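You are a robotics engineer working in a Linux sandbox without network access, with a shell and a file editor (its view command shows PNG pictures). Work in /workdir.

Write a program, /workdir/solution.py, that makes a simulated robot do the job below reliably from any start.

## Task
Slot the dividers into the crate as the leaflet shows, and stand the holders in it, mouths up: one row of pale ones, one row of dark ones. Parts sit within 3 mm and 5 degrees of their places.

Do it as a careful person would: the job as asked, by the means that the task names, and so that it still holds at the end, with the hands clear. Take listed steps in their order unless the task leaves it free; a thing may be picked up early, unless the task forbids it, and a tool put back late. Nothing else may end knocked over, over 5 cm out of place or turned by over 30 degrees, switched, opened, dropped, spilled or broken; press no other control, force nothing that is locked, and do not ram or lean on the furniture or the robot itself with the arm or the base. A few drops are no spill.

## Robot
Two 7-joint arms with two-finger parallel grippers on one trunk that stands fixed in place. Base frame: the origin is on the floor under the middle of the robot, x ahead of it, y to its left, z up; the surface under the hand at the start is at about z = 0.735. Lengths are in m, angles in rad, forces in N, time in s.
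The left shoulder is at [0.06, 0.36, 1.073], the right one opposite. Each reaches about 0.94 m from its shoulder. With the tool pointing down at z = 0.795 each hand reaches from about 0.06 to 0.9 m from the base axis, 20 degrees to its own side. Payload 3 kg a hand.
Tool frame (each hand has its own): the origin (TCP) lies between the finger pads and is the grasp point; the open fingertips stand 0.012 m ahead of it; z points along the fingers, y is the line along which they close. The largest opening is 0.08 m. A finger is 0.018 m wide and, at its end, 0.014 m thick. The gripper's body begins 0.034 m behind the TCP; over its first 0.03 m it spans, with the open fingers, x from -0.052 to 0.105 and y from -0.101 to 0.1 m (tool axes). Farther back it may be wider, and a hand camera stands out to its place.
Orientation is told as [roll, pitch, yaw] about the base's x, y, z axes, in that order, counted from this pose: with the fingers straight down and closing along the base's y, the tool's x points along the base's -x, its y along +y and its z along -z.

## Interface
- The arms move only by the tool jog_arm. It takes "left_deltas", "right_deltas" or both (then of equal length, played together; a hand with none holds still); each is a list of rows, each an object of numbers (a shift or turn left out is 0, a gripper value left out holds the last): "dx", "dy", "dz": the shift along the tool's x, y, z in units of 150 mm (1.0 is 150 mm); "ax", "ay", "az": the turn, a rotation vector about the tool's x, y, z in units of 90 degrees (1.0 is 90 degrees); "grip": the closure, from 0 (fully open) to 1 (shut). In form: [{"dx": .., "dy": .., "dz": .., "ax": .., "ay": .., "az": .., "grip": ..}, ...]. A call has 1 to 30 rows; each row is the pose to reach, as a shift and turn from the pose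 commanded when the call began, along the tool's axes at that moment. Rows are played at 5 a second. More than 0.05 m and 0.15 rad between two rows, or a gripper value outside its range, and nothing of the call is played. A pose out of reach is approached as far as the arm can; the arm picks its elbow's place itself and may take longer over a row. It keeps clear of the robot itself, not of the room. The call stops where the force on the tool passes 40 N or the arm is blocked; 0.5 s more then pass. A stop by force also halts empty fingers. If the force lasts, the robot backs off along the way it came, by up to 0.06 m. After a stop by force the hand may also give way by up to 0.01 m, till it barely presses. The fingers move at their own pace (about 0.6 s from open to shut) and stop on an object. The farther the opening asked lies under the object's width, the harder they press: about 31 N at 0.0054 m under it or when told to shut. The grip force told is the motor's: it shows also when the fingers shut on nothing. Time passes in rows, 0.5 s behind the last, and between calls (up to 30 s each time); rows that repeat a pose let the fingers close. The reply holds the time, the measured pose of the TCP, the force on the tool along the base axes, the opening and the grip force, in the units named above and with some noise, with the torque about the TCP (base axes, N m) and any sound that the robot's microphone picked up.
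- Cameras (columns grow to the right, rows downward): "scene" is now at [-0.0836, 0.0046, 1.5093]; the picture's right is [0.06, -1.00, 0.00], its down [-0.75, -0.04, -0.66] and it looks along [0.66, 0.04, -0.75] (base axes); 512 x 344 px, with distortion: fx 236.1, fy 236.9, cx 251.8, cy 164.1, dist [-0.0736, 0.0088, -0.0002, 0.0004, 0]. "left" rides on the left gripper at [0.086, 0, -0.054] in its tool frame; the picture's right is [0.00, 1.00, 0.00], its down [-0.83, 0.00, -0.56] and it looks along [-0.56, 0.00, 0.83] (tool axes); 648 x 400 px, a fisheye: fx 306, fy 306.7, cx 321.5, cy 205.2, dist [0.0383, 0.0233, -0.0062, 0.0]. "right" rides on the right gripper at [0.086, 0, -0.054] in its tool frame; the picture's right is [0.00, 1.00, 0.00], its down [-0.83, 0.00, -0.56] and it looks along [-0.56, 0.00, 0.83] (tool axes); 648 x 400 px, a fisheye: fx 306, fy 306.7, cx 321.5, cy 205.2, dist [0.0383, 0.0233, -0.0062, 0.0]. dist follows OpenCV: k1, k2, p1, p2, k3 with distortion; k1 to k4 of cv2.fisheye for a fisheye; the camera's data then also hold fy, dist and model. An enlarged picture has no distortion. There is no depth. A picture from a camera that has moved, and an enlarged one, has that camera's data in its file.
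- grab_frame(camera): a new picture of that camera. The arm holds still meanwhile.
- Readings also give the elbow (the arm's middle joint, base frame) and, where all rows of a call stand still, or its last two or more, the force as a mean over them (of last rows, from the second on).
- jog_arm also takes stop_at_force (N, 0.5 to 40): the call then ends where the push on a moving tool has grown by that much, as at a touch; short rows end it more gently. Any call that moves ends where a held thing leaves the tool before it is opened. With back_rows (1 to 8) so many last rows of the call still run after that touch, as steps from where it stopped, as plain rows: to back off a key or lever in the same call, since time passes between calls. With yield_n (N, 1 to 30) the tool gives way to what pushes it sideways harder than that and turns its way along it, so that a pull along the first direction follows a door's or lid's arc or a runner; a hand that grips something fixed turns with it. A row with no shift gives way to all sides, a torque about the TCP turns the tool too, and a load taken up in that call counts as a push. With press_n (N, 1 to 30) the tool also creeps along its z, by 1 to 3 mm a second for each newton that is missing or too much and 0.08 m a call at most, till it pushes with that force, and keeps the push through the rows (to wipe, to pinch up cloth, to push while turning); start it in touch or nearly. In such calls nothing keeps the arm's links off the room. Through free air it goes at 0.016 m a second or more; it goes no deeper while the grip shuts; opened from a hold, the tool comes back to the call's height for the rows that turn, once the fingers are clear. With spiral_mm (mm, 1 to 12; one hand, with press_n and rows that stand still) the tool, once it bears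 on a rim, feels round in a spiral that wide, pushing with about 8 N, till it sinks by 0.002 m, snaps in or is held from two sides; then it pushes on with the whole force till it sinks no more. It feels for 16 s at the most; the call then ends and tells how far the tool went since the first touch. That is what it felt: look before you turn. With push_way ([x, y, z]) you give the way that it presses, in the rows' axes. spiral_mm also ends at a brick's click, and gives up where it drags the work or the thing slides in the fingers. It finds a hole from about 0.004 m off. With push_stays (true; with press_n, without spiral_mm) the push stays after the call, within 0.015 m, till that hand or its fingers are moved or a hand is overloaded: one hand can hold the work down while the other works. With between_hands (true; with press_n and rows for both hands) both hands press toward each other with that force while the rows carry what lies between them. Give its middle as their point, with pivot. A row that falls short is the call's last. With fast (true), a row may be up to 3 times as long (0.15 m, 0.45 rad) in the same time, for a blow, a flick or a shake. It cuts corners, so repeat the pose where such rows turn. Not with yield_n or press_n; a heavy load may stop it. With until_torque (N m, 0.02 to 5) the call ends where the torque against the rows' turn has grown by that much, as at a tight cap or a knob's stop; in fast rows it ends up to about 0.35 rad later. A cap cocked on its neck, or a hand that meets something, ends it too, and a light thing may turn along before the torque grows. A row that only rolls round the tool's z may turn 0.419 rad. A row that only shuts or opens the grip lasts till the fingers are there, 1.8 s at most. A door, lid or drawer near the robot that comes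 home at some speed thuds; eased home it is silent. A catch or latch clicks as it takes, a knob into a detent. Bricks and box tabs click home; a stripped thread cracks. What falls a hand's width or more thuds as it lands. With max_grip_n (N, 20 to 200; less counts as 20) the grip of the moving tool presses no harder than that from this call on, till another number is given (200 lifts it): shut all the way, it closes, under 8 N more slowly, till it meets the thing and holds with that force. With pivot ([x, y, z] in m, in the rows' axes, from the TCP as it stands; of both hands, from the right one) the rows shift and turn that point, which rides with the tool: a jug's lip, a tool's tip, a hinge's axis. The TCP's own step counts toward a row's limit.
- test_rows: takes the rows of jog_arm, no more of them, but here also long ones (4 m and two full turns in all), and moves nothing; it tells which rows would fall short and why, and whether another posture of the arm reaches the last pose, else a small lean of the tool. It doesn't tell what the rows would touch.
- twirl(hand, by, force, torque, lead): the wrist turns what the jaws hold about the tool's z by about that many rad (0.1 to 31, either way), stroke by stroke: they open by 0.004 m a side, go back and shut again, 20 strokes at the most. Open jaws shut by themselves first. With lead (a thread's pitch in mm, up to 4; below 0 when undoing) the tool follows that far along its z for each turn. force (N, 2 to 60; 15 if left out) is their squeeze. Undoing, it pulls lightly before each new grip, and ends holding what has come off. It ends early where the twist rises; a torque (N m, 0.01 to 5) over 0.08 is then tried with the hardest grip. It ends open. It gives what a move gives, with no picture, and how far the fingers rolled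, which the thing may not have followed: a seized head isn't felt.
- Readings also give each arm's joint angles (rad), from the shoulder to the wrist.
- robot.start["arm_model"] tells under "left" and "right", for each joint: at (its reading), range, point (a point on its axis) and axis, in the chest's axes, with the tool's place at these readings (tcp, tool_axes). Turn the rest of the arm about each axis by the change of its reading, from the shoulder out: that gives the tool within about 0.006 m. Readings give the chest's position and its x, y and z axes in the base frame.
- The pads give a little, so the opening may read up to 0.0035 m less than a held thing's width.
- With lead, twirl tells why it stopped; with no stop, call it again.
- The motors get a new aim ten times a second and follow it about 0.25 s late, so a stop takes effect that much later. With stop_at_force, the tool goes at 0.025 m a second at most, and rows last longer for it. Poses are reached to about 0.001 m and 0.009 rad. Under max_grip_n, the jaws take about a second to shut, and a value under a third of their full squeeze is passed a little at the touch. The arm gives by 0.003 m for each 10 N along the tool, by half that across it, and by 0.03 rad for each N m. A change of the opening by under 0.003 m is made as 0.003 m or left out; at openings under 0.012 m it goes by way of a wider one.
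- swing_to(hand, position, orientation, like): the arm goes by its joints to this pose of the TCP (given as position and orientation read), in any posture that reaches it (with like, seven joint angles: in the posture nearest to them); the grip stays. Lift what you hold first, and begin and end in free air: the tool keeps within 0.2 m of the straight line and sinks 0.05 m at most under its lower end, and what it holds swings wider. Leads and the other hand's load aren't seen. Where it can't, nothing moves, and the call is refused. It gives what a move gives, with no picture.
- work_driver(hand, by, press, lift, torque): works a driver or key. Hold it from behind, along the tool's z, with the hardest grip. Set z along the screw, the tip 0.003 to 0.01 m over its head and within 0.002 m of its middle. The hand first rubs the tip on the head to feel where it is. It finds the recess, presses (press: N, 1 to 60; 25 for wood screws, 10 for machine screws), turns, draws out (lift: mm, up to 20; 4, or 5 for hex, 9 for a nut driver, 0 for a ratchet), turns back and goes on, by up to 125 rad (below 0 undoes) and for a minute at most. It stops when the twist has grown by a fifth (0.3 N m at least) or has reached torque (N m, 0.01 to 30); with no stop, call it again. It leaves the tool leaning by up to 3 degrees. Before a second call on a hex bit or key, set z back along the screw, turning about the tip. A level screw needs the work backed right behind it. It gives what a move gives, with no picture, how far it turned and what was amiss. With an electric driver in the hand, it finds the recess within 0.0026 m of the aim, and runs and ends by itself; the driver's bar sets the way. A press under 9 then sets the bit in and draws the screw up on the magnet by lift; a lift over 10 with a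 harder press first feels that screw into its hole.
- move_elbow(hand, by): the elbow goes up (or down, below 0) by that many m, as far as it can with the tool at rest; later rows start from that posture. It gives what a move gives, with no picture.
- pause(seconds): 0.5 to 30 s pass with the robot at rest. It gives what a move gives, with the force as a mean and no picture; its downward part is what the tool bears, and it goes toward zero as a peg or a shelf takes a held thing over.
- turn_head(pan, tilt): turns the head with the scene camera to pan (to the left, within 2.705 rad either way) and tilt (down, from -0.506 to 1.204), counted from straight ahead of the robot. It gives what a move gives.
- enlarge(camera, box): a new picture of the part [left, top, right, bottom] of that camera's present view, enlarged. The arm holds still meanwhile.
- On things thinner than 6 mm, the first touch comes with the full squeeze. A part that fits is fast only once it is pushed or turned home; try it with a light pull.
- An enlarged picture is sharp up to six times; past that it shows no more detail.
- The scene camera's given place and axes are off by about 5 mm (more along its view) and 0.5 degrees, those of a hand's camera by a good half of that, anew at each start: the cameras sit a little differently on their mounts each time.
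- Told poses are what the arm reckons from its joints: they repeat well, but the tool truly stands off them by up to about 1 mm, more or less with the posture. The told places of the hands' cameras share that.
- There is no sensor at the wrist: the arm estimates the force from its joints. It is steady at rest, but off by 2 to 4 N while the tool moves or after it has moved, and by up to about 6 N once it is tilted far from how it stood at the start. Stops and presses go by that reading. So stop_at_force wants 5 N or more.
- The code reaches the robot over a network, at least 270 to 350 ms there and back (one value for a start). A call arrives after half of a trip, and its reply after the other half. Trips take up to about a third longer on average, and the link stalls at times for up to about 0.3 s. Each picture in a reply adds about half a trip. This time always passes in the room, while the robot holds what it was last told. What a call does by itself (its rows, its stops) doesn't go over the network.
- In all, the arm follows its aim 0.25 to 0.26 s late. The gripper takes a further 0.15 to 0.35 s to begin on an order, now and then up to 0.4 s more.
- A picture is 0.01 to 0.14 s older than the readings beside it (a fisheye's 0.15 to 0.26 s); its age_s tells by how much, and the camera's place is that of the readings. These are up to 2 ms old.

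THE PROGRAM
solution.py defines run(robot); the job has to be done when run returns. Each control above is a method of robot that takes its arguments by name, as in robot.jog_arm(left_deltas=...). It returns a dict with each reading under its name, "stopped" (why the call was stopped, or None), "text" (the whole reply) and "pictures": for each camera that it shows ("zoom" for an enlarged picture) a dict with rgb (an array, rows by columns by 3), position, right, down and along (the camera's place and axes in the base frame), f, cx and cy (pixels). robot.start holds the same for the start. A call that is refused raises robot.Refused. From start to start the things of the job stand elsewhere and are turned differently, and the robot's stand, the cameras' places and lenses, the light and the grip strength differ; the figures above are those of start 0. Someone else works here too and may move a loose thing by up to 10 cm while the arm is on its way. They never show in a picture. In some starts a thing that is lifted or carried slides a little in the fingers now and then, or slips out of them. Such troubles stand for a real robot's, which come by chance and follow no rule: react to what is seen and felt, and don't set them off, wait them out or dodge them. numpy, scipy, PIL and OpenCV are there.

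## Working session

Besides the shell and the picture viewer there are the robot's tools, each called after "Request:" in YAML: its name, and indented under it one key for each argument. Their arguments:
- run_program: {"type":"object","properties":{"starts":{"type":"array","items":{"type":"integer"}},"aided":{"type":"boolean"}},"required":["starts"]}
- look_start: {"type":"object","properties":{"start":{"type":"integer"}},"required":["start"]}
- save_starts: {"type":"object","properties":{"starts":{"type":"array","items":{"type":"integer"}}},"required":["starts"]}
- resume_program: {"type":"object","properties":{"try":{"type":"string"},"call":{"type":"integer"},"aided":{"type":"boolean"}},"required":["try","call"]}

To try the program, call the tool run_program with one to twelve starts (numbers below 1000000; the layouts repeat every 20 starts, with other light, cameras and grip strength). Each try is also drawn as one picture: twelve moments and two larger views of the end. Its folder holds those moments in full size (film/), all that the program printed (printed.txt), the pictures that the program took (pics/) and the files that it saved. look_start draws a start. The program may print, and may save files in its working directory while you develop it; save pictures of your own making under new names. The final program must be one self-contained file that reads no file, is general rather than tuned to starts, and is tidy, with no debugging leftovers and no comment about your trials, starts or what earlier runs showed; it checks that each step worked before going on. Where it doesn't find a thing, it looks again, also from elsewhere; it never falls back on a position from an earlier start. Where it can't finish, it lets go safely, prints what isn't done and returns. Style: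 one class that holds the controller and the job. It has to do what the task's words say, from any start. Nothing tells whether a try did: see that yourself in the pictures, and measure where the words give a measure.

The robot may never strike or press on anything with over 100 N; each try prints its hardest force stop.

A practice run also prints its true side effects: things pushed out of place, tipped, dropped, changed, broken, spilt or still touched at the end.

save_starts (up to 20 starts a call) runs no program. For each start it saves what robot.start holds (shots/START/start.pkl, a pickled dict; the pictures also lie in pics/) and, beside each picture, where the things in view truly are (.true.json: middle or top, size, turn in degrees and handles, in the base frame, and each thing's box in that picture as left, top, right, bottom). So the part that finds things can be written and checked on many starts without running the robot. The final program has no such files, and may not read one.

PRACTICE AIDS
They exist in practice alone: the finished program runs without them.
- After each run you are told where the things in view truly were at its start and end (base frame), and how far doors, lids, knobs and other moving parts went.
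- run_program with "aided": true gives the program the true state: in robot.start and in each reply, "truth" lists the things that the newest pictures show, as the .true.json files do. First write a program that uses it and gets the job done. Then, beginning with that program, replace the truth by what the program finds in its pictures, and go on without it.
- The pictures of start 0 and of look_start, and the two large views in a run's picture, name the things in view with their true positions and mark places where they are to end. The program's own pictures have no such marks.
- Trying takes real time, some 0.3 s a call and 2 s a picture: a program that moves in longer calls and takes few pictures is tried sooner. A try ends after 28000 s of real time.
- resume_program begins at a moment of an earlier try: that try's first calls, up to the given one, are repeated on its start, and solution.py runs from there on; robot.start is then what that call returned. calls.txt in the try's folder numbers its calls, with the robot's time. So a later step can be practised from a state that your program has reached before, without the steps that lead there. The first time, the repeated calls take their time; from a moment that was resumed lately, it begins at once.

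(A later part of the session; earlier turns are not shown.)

View /workdir/tmp/m0.png

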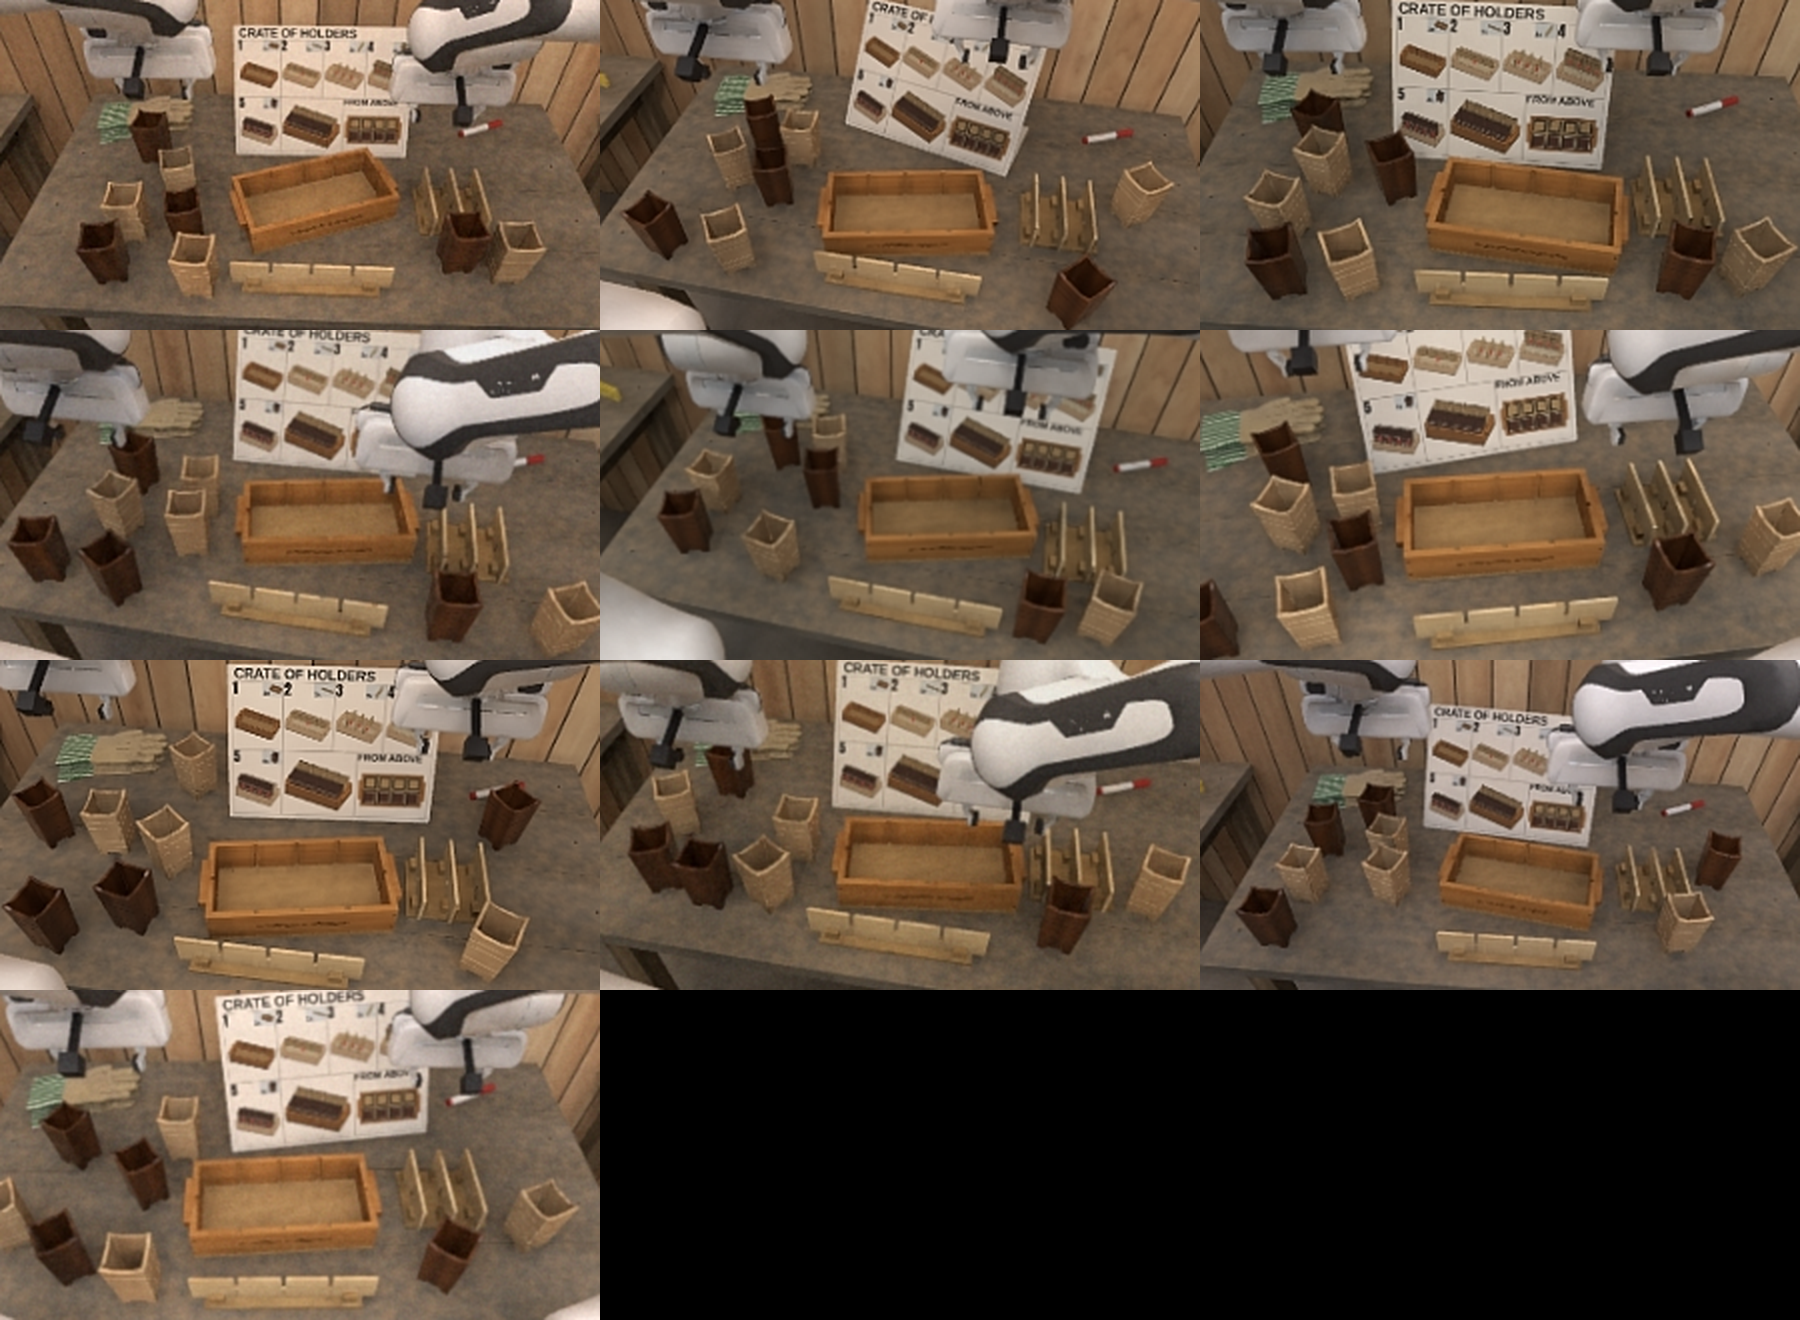

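View /workdir/tmp/m1.png

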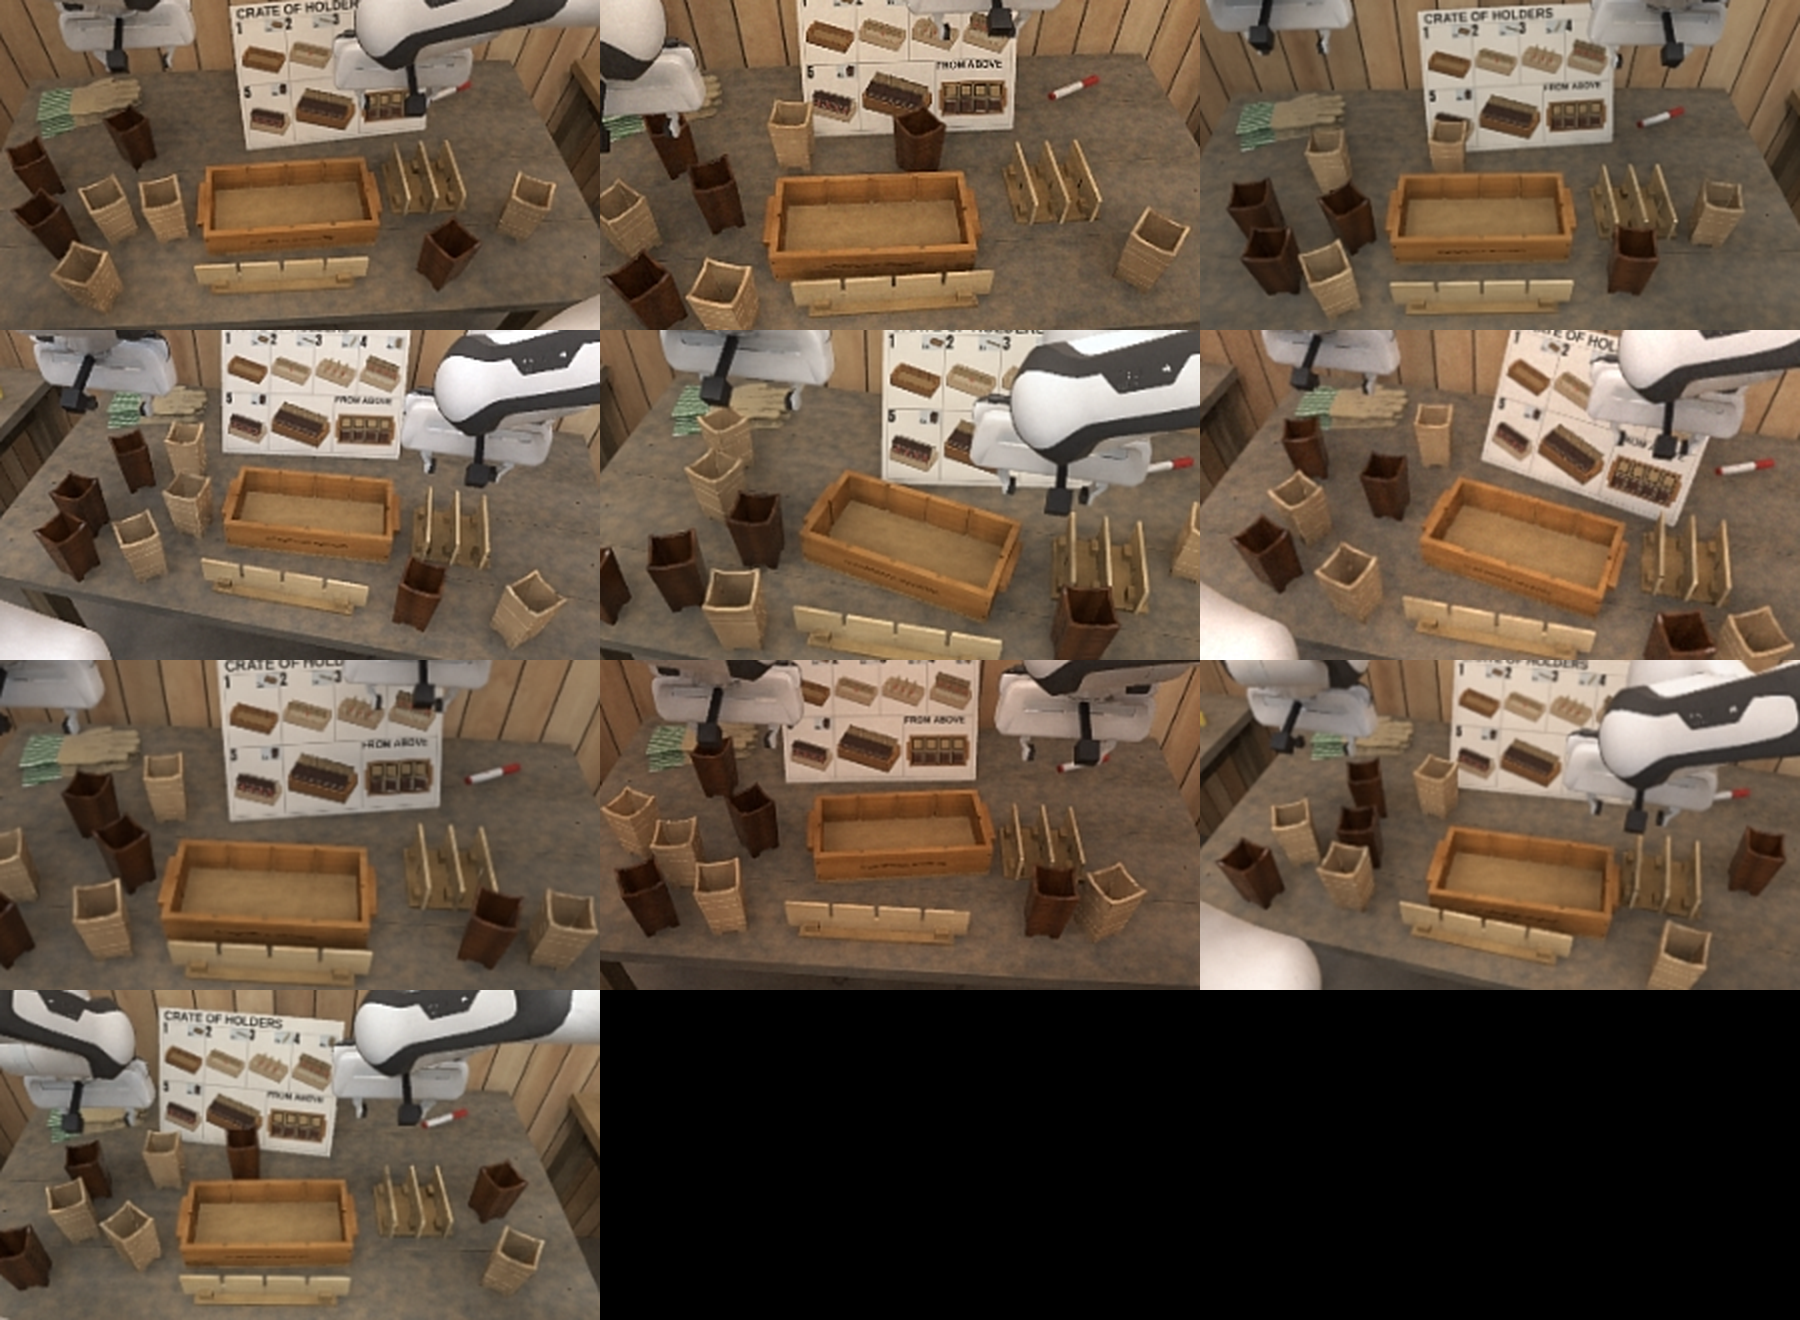

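```bash
cd /workdir; python3 -c "
import json,pickle
for s in range(10,20):
    st=pickle.load(open(f'shots/{s}/start.pkl','rb'))
    print('---',s, st['left_position'],st['right_position'],st['head pan, tilt'])
    seen=[];out=[]
    for c in ['scene','left','right']:
        for t in json.load(open(f'shots/{s}/pics/000_{c}.true.json'))['things']:
            k=(t['name'],tuple(t['centre']))
            if k in seen: continue
            seen.append(k)
            out.append(f\"{t['name'][:5]}{t['centre'][:2]}{t['yaw']:.0f}\")
            if t['tilt'] or abs(t['foot_top_z'][0]-0.739)>0.005: print(t)
    print(' '.join(out))
"
cat > solution.py <<'E'
import numpy as np, pickle
from scipy.spatial.transform import Rotation as Rot
R0=np.diag([-1.,1,-1])
def run(robot):
    st=robot.start
    cmd={h:(np.array(st[h+'_position']),Rot.from_euler('xyz',st[h+'_orientation']).as_matrix()@R0) for h in('left','right')}
    def go(h,p,rpy):
        p0,r0=cmd[h]; r1=Rot.from_euler('xyz',rpy).as_matrix()@R0
        d=r0.T@(np.array(p)-p0); w=Rot.from_matrix(r0.T@r1).as_rotvec()
        n=int(max(np.linalg.norm(d)/0.03,np.linalg.norm(w)/0.1))+1
        rows=[dict(zip(('dx','dy','dz','ax','ay','az'),map(float,np.r_[d*k/n/.15,w*k/n/(np.pi/2)]))) for k in range(1,n+1)]
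        r=robot.jog_arm(**{h+'_deltas':rows})
        cmd[h]=(np.array(p),r1)
        print(r['text'],list(r['pictures']),list(r))
        return r
    go('left',[0.55,0.45,1.05],[0,0,0])
    r=go('right',[0.62,-0.02,1.08],[0,0,0])
    print(r.get('truth'))
    r=robot.grab_frame(camera='right'); print(r['text'])
    r=robot.enlarge(camera='right',box=[170,200,480,400]); print(r['text']); print({k:(v if k!='rgb' else v.shape) for k,v in r['pictures']['zoom'].items()})
    go('right',[0.64,-0.0,0.95],[0,0.0,0.366])
    r=robot.grab_frame(camera='right')
    r=robot.enlarge(camera='right',box=[100,30,330,300])
    r=robot.enlarge(camera='right',box=[270,20,370,100])
    go('right',[0.64,-0.305,0.90],[0,0.0,0.0])
    r=robot.grab_frame(camera='right')
    go('right',[0.50,-0.29,0.92],[0,0.0,0.0])
    r=robot.grab_frame(camera='right')
    go('right',[0.42,0.0,0.92],[0,0.0,0.0])
    r=robot.grab_frame(camera='right')
    go('right',[0.45,-0.45,1.05],[0,0.0,0.0])
    r=robot.enlarge(camera='scene',box=[220,64,314,136]); print({k:(v if k!='rgb' else v.shape) for k,v in r['pictures']['zoom'].items()})
    r=robot.enlarge(camera='scene',box=[215,125,310,205])
    r=robot.enlarge(camera='scene',box=[305,130,385,200])
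E
```

```text
--- 10 [0.5869, 0.2214, 1.0434] [0.4879, -0.1893, 1.0213] [-0.052, 0.941]
carry[0.484, -0.019]-89 long [0.335, 0.0]-90 short[0.54, -0.25]0 short[0.54, -0.305]0 short[0.54, -0.36]0 bare [0.321, 0.333]159 bare [0.465, 0.215]-166 bare [0.469, 0.322]-60 bare [0.428, -0.465]-30 stain[0.442, 0.437]-41 stain[0.667, 0.311]-138 stain[0.586, 0.498]31 stain[0.335, -0.291]121 leafl[0.789, -0.132]-84
--- 11 [0.472, 0.2734, 1.0378] [0.5902, -0.1809, 1.0836] [-0.073, 0.874]
carry[0.513, -0.024]-91 long [0.385, -0.05]-90 short[0.59, -0.3]0 short[0.59, -0.355]0 short[0.59, -0.41]0 bare [0.36, 0.195]73 bare [0.525, 0.38]-41 bare [0.715, 0.11]-8 bare [0.404, -0.455]-42 stain[0.38, 0.313]135 stain[0.575, 0.234]-72 stain[0.716, 0.336]-65 stain[0.677, -0.118]118 leafl[0.87, -0.117]-91
--- 12 [0.6279, 0.2881, 1.0961] [0.625, -0.2677, 1.0666] [-0.017, 0.86]
carry[0.555, 0.0]-90 long [0.385, 0.0]-90 short[0.59, -0.25]0 short[0.59, -0.305]0 short[0.59, -0.36]0 bare [0.393, 0.25]117 bare [0.713, 0.066]175 bare [0.688, 0.309]95 bare [0.531, -0.438]166 stain[0.435, 0.358]-180 stain[0.532, 0.244]132 stain[0.549, 0.421]99 stain[0.427, -0.257]-98 leafl[0.886, -0.086]-85
--- 13 [0.496, 0.4189, 1.0713] [0.5192, -0.1084, 1.0169] [0.215, 0.864]
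carry[0.62, 0.133]-86 long [0.435, 0.15]-90 short[0.64, -0.1]0 short[0.64, -0.155]0 short[0.64, -0.21]0 bare [0.44, 0.42]129 bare [0.566, 0.369]-97 bare [0.723, 0.432]7 bare [0.441, -0.268]40 stain[0.669, 0.539]-51 stain[0.52, 0.587]-6 stain[0.414, 0.558]160 stain[0.44, -0.088]169
--- 14 [0.4996, 0.3022, 1.0794] [0.48, -0.0704, 1.0076] [0.199, 0.859]
carry[0.571, 0.11]-102 long [0.385, 0.1]-90 short[0.59, -0.15]0 short[0.59, -0.205]0 short[0.59, -0.26]0 bare [0.364, 0.329]12 bare [0.731, 0.493]-34 bare [0.605, 0.457]-20 bare [0.634, -0.359]-11 stain[0.416, 0.445]-156 stain[0.522, 0.355]-86 stain[0.365, 0.569]-91 stain[0.434, -0.161]9 leafl[0.865, 0.004]-80
--- 15 [0.5567, 0.3993, 1.0277] [0.5328, -0.0843, 1.0155] [0.22, 0.901]
carry[0.508, 0.088]81 long [0.335, 0.1]-90 short[0.54, -0.15]0 short[0.54, -0.205]0 short[0.54, -0.26]0 bare [0.342, 0.34]-15 bare [0.477, 0.492]-118 bare [0.732, 0.313]9 bare [0.357, -0.28]25 stain[0.369, 0.504]-22 stain[0.568, 0.361]-178 stain[0.639, 0.56]-158 stain[0.335, -0.175]18 leafl[0.784, -0.008]-104 work [0.853, 0.548]-78
--- 16 [0.5325, 0.3665, 1.078] [0.6586, -0.1376, 1.0499] [0.045, 0.86]
carry[0.512, 0.061]-90 long [0.385, 0.05]-90 short[0.59, -0.2]0 short[0.59, -0.255]0 short[0.59, -0.31]0 bare [0.418, 0.308]-163 bare [0.517, 0.501]-71 bare [0.736, 0.274]101 bare [0.442, -0.396]170 stain[0.397, 0.477]57 stain[0.56, 0.309]47 stain[0.679, 0.401]-97 stain[0.442, -0.284]71 leafl[0.843, -0.037]-81
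--- 17 [0.5817, 0.257, 1.0514] [0.5701, -0.2053, 1.0584] [0.052, 0.84]
carry[0.693, 0.022]-82 long [0.485, 0.05]-90 short[0.69, -0.2]0 short[0.69, -0.255]0 short[0.69, -0.31]0 bare [0.49, 0.308]-76 bare [0.586, 0.412]-81 bare [0.656, 0.523]-112 bare [0.522, -0.334]-155 stain[0.481, 0.435]33 stain[0.68, 0.3]-48 stain[0.843, 0.419]-92 stain[0.519, -0.236]-93
--- 18 [0.5169, 0.4544, 1.0157] [0.4828, -0.0468, 1.0059] [0.243, 0.881]
carry[0.51, 0.105]-86 long [0.385, 0.15]-90 short[0.59, -0.1]0 short[0.59, -0.155]0 short[0.59, -0.21]0 bare [0.417, 0.414]2 bare [0.499, 0.563]-59 bare [0.697, 0.332]169 bare [0.382, -0.173]82 stain[0.383, 0.595]169 stain[0.519, 0.432]-74 stain[0.655, 0.477]-64 stain[0.638, -0.319]177
--- 19 [0.5334, 0.3339, 0.9944] [0.5074, -0.1559, 1.0367] [0.01, 0.887]
carry[0.48, 0.051]-88 long [0.335, 0.05]-90 short[0.54, -0.2]0 short[0.54, -0.255]0 short[0.54, -0.31]0 bare [0.417, 0.303]143 bare [0.479, 0.438]-156 bare [0.627, 0.279]91 bare [0.37, -0.4]-30 stain[0.367, 0.507]102 stain[0.645, 0.11]99 stain[0.591, 0.439]-164 stain[0.544, -0.42]19 leafl[0.827, 0.109]-98 work [0.852, 0.498]-78
```

Request:
run_program:
  starts: [0]
  aided: true

```text
start 0: the program ran to its end; ended at 24 s after 18 calls; force stops 0; side effects: none; picture: runs/003_start0/film.png
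truly, at the start (base frame, m): carrying crate middle [0.64, -0.001, 0.77], turned 111.0 degrees; long divider middle [0.435, 0.0, 0.772], turned -90.0 degrees; short divider middle [0.64, -0.25, 0.772], turned 0.0 degrees; short divider middle [0.64, -0.305, 0.772], turned 0.0 degrees; short divider middle [0.64, -0.36, 0.772], turned 0.0 degrees; bare holder middle [0.427, 0.214, 0.794], turned 177.0 degrees; bare holder middle [0.555, 0.38, 0.794], turned -85.0 degrees; bare holder middle [0.668, 0.295, 0.794], turned -74.0 degrees; bare holder middle [0.482, -0.383, 0.794], turned 92.0 degrees; stained holder middle [0.45, 0.396, 0.794], turned -168.0 degrees; stained holder middle [0.545, 0.258, 0.794], turned 15.0 degrees; stained holder middle [0.801, 0.392, 0.794], turned -6.0 degrees; stained holder middle [0.504, -0.289, 0.794], turned -84.0 degrees; leaflet middle [0.913, -0.014, 0.868], turned -89.0 degrees
truly, at the end (base frame, m): carrying crate middle [0.64, -0.001, 0.77], turned 111.0 degrees; long divider middle [0.435, 0.0, 0.772], turned -90.0 degrees; short divider middle [0.64, -0.25, 0.772], turned 0.0 degrees; short divider middle [0.64, -0.305, 0.772], turned 0.0 degrees; short divider middle [0.64, -0.36, 0.772], turned 0.0 degrees; bare holder middle [0.427, 0.214, 0.794], turned 177.0 degrees; bare holder middle [0.555, 0.38, 0.794], turned -85.0 degrees; bare holder middle [0.668, 0.295, 0.794], turned -74.0 degrees; bare holder middle [0.482, -0.383, 0.794], turned 92.0 degrees; stained holder middle [0.45, 0.396, 0.794], turned -168.0 degrees; stained holder middle [0.545, 0.258, 0.794], turned 15.0 degrees; stained holder middle [0.801, 0.392, 0.794], turned -6.0 degrees; stained holder middle [0.504, -0.289, 0.794], turned -84.0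 degrees
4]
left_elbow: [0.1011, 0.373, 1.397]
right_position: [0.4189, 0.0001, 0.9193]
right_orientation: [-0.003, -0.002, -0.002]
right_ft_force: [-0.4, -0.8, 1.2]
right_moment: [0.07, -0.09, -0.03]
right_opening: 0.0799
right_grip_force: 0.1
right_joint angles: [0.386, 0.126, 0.4, 2.358, -0.086, 0.67, 0.85]
right_elbow: [0.1549, -0.2869, 1.377]
right joints allow a turn about the tool's z of: [1.222, -5.061]
chest position: [0.0, 0.0, 1.0731]
chest axes: [[1.0, 0.0, 0.0], [0.0, 1.0, 0.0002], [0.0, -0.0002, 1.0]]
head pan, tilt: [0.058, 0.85] [] ['stopped', 'text', 'clock', 'left_position', 'left_orientation', 'left_ft_force', 'left_moment', 'left_opening', 'left_grip_force', 'left_joint angles', 'left_elbow', 'right_position', 'right_orientation', 'right_ft_force', 'right_moment', 'right_opening', 'right_grip_force', 'right_joint angles', 'right_elbow', "right joints allow a turn about the tool's z of", 'chest position', 'chest axes', 'head pan, tilt', 'truth', 'pictures']
clock: 22.2
left_position: [0.5504, 0.4495, 1.0499]
left_orientation: [0.0, 0.0, 0.0]
left_ft_force: [0.0, 1.5, 0.0]
left_moment: [-0.03, 0.04, 0.09]
left_opening: 0.0799
left_grip_force: 0.1
left_joint angles: [-0.031, -0.124, -0.145, 2.269, -0.023, 0.997, -0.162]
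left_elbow: [0.1011, 0.373, 1.397]
right_position: [0.4495, -0.4506, 1.05]
right_orientation: [0.002, -0.002, 0.0]
right_ft_force: [-0.5, 0.2, -0.6]
right_moment: [-0.05, 0.25, -0.06]
right_opening: 0.0799
right_grip_force: 0.1
right_joint angles: [-0.04, -0.435, -0.182, 2.569, -0.089, 1.002, -0.157]
right_elbow: [-0.0, -0.372, 1.3941]
right joints allow a turn about the tool's z of: [3.142, -4.189]
chest position: [0.0001, 0.0003, 1.0731]
chest axes: [[1.0, 0.0, -0.0001], [0.0, 1.0, -0.0001], [0.0001, 0.0001, 1.0]]
head pan, tilt: [0.058, 0.85] [] ['stopped', 'text', 'clock', 'left_position', 'left_orientation', 'left_ft_force', 'left_moment', 'left_opening', 'left_grip_force', 'left_joint angles', 'left_elbow', 'right_position', 'right_orientation', 'right_ft_force', 'right_moment', 'right_opening', 'right_grip_force', 'right_joint angles', 'right_elbow', "right joints allow a turn about the tool's z of", 'chest position', 'chest axes', 'head pan, tilt', 'truth', 'pictures']
{'position': array([-0.0836,  0.0046,  1.5093]), 'right': array([ 0.0571, -0.9984,  0.    ]), 'down': array([-0.7496, -0.0429, -0.6605]), 'along': array([ 0.6594,  0.0377, -0.7508]), 'f': 1110.2, 'cx': 182.9, 'cy': 477.5, 'age_s': 0.033, 'rgb': (346, 512, 3)}
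```

```bash
cd /workdir; ls runs/003_start0 runs/003_start0/pics; cat runs/003_start0/calls.txt | cut -c1-200; grep -n "carrying" runs/003_start0/printed.txt | cut -c1-900; grep "'f'" runs/003_start0/printed.txt | cut -c1-400
```

```text
runs/003_start0:
calls.txt
film
film.png
pics
printed.txt
solution.py

runs/003_start0/pics:
000_left.json
000_left.png
000_right.json
000_right.png
000_scene.json
000_scene.png
003_right.json
003_right.png
004_zoom.json
004_zoom.png
007_right.json
007_right.png
008_zoom.json
008_zoom.png
009_zoom.json
009_zoom.png
012_right.json
012_right.png
014_right.json
014_right.png
017_right.json
017_right.png
019_zoom.json
019_zoom.png
020_zoom.json
020_zoom.png
022_zoom.json
022_zoom.png
1 2.1 s jog_arm
2 4.5 s jog_arm
3 4.8 s grab_frame
4 5.3 s enlarge
5 7.3 s jog_arm
6 7.7 s grab_frame
7 8.1 s enlarge
8 8.6 s enlarge
9 11.8 s jog_arm
10 12.2 s grab_frame
11 14.2 s jog_arm
12 14.5 s grab_frame
13 17.6 s jog_arm
14 18.0 s grab_frame
15 22.2 s jog_arm
16 22.5 s enlarge
17 23.0 s enlarge
18 23.5 s enlarge
43:[{'name': 'carrying crate', 'centre': [0.64, -0.001, 0.77], 'size': [0.35, 0.17, 0.07], 'yaw': 111.0, 'tilt': 0, 'foot_top_z': [0.735, 0.805]}, {'name': 'long divider', 'centre': [0.435, 0.0, 0.772], 'size': [0.305, 0.006, 0.058], 'yaw': -90.0, 'tilt': 0, 'foot_top_z': [0.743, 0.801]}, {'name': 'short divider', 'centre': [0.64, -0.25, 0.772], 'size': [0.153, 0.006, 0.058], 'yaw': 0.0, 'tilt': 0, 'foot_top_z': [0.743, 0.801]}, {'name': 'short divider', 'centre': [0.64, -0.305, 0.772], 'size': [0.153, 0.006, 0.058], 'yaw': 0.0, 'tilt': 0, 'foot_top_z': [0.743, 0.801]}, {'name': 'short divider', 'centre': [0.64, -0.36, 0.772], 'size': [0.153, 0.006, 0.058], 'yaw': 0.0, 'tilt': 0, 'foot_top_z': [0.743, 0.801]}, {'name': 'bare holder', 'centre':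 [0.427, 0.214, 0.794], 'size': [0.07, 0.07, 0.118], 'yaw': 177.0, 'tilt': 0, 'foot_top_z': [0.735, 0.853]}, {'name': 'bare holder', 'centre': [0.5
{'position': array([ 0.5338, -0.02  ,  1.1346]), 'right': array([-1.3e-03,  1.0e+00,  5.0e-04]), 'down': array([8.276e-01, 8.000e-04, 5.614e-01]), 'along': array([ 0.5614,  0.0011, -0.8276]), 'f': 517.1, 'cx': 315.2, 'cy': 124.7, 'age_s': 0.215, 'rgb': (648, 648, 3)}
{'position': array([-0.0836,  0.0046,  1.5093]), 'right': array([ 0.0571, -0.9984,  0.    ]), 'down': array([-0.7496, -0.0429, -0.6605]), 'along': array([ 0.6594,  0.0377, -0.7508]), 'f': 1110.2, 'cx': 182.9, 'cy': 477.5, 'age_s': 0.033, 'rgb': (346, 512, 3)}
```

View /workdir/runs/003_start0/film.png

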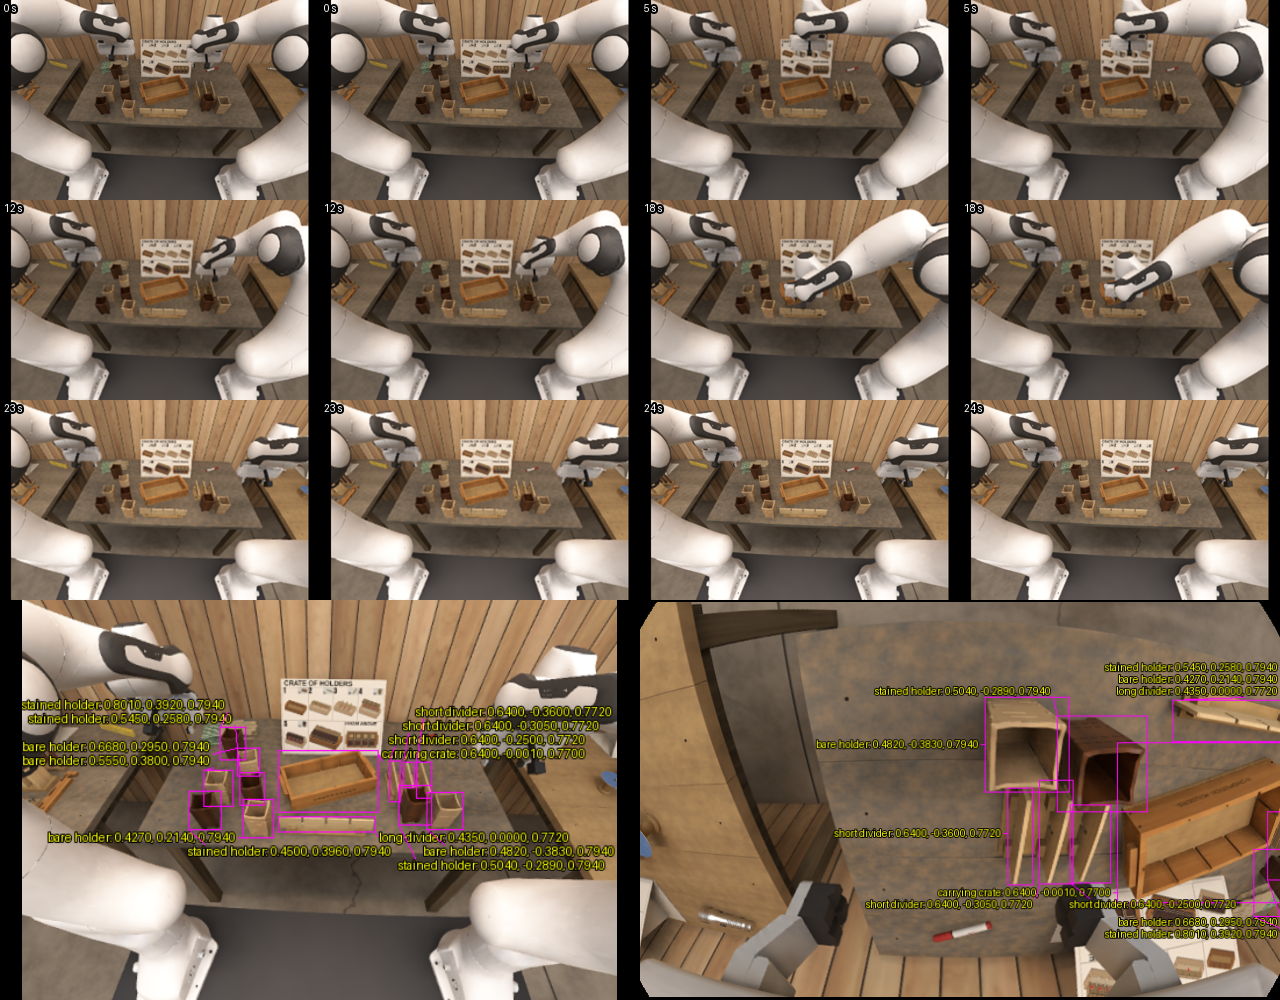

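```bash
cd /workdir; cat > mont.py <<'E'
import sys
from PIL import Image
def mont(files,out,cols=2,scale=1.0,rot=()):
    ims=[Image.open(f).convert('RGB') if isinstance(f,str) else Image.fromarray(f) for f in files]
    ims=[im.rotate(180) if i in rot else im for i,im in enumerate(ims)]
    ims=[im.resize((int(im.width*scale),int(im.height*scale)),Image.LANCZOS) for im in ims]
    w=max(i.width for i in ims);h=max(i.height for i in ims)
    W=Image.new('RGB',(w*cols,h*((len(ims)+cols-1)//cols)))
    for k,i in enumerate(ims): W.paste(i,((k%cols)*w,(k//cols)*h))
    W.save(out)
if __name__=='__main__':
    mont(sys.argv[4:],sys.argv[1],int(sys.argv[2]),float(sys.argv[3]))
E
P=runs/003_start0/pics; python3 -c "
from mont import *
mont(['$P/004_zoom.png','$P/019_zoom.png'],'tmp/a.png',2,1.5,rot=(0,))
mont(['$P/007_right.png','$P/012_right.png','$P/014_right.png','$P/017_right.png'],'tmp/b.png',2,1.4)
mont(['$P/008_zoom.png','$P/009_zoom.png','$P/020_zoom.png','$P/022_zoom.png'],'tmp/c.png',2,1.2)
"; cat $P/00[489]_zoom.json
```

```text
{"position": [0.5338, -0.02, 1.1346], "right": [-0.0013, 1.0, 0.0005], "down": [0.8276, 0.0008, 0.5614], "along": [0.5614, 0.0011, -0.8276], "f": 517.1, "cx": 315.2, "cy": 124.7, "age_s": 0.215}{"position": [0.5599, -0.0308, 1.0044], "right": [-0.3588, 0.9334, 0.0041], "down": [0.7736, 0.2949, 0.5609], "along": [0.5224, 0.2044, -0.8279], "f": 571.3, "cx": 589.2, "cy": 432.7, "age_s": 0.213}{"position": [0.5599, -0.0308, 1.0045], "right": [-0.3587, 0.9335, 0.0041], "down": [0.7736, 0.2948, 0.5609], "along": [0.5224, 0.2043, -0.8279], "f": 1758.0, "cx": 333.6, "cy": 1235.4, "age_s": 0.235}
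```

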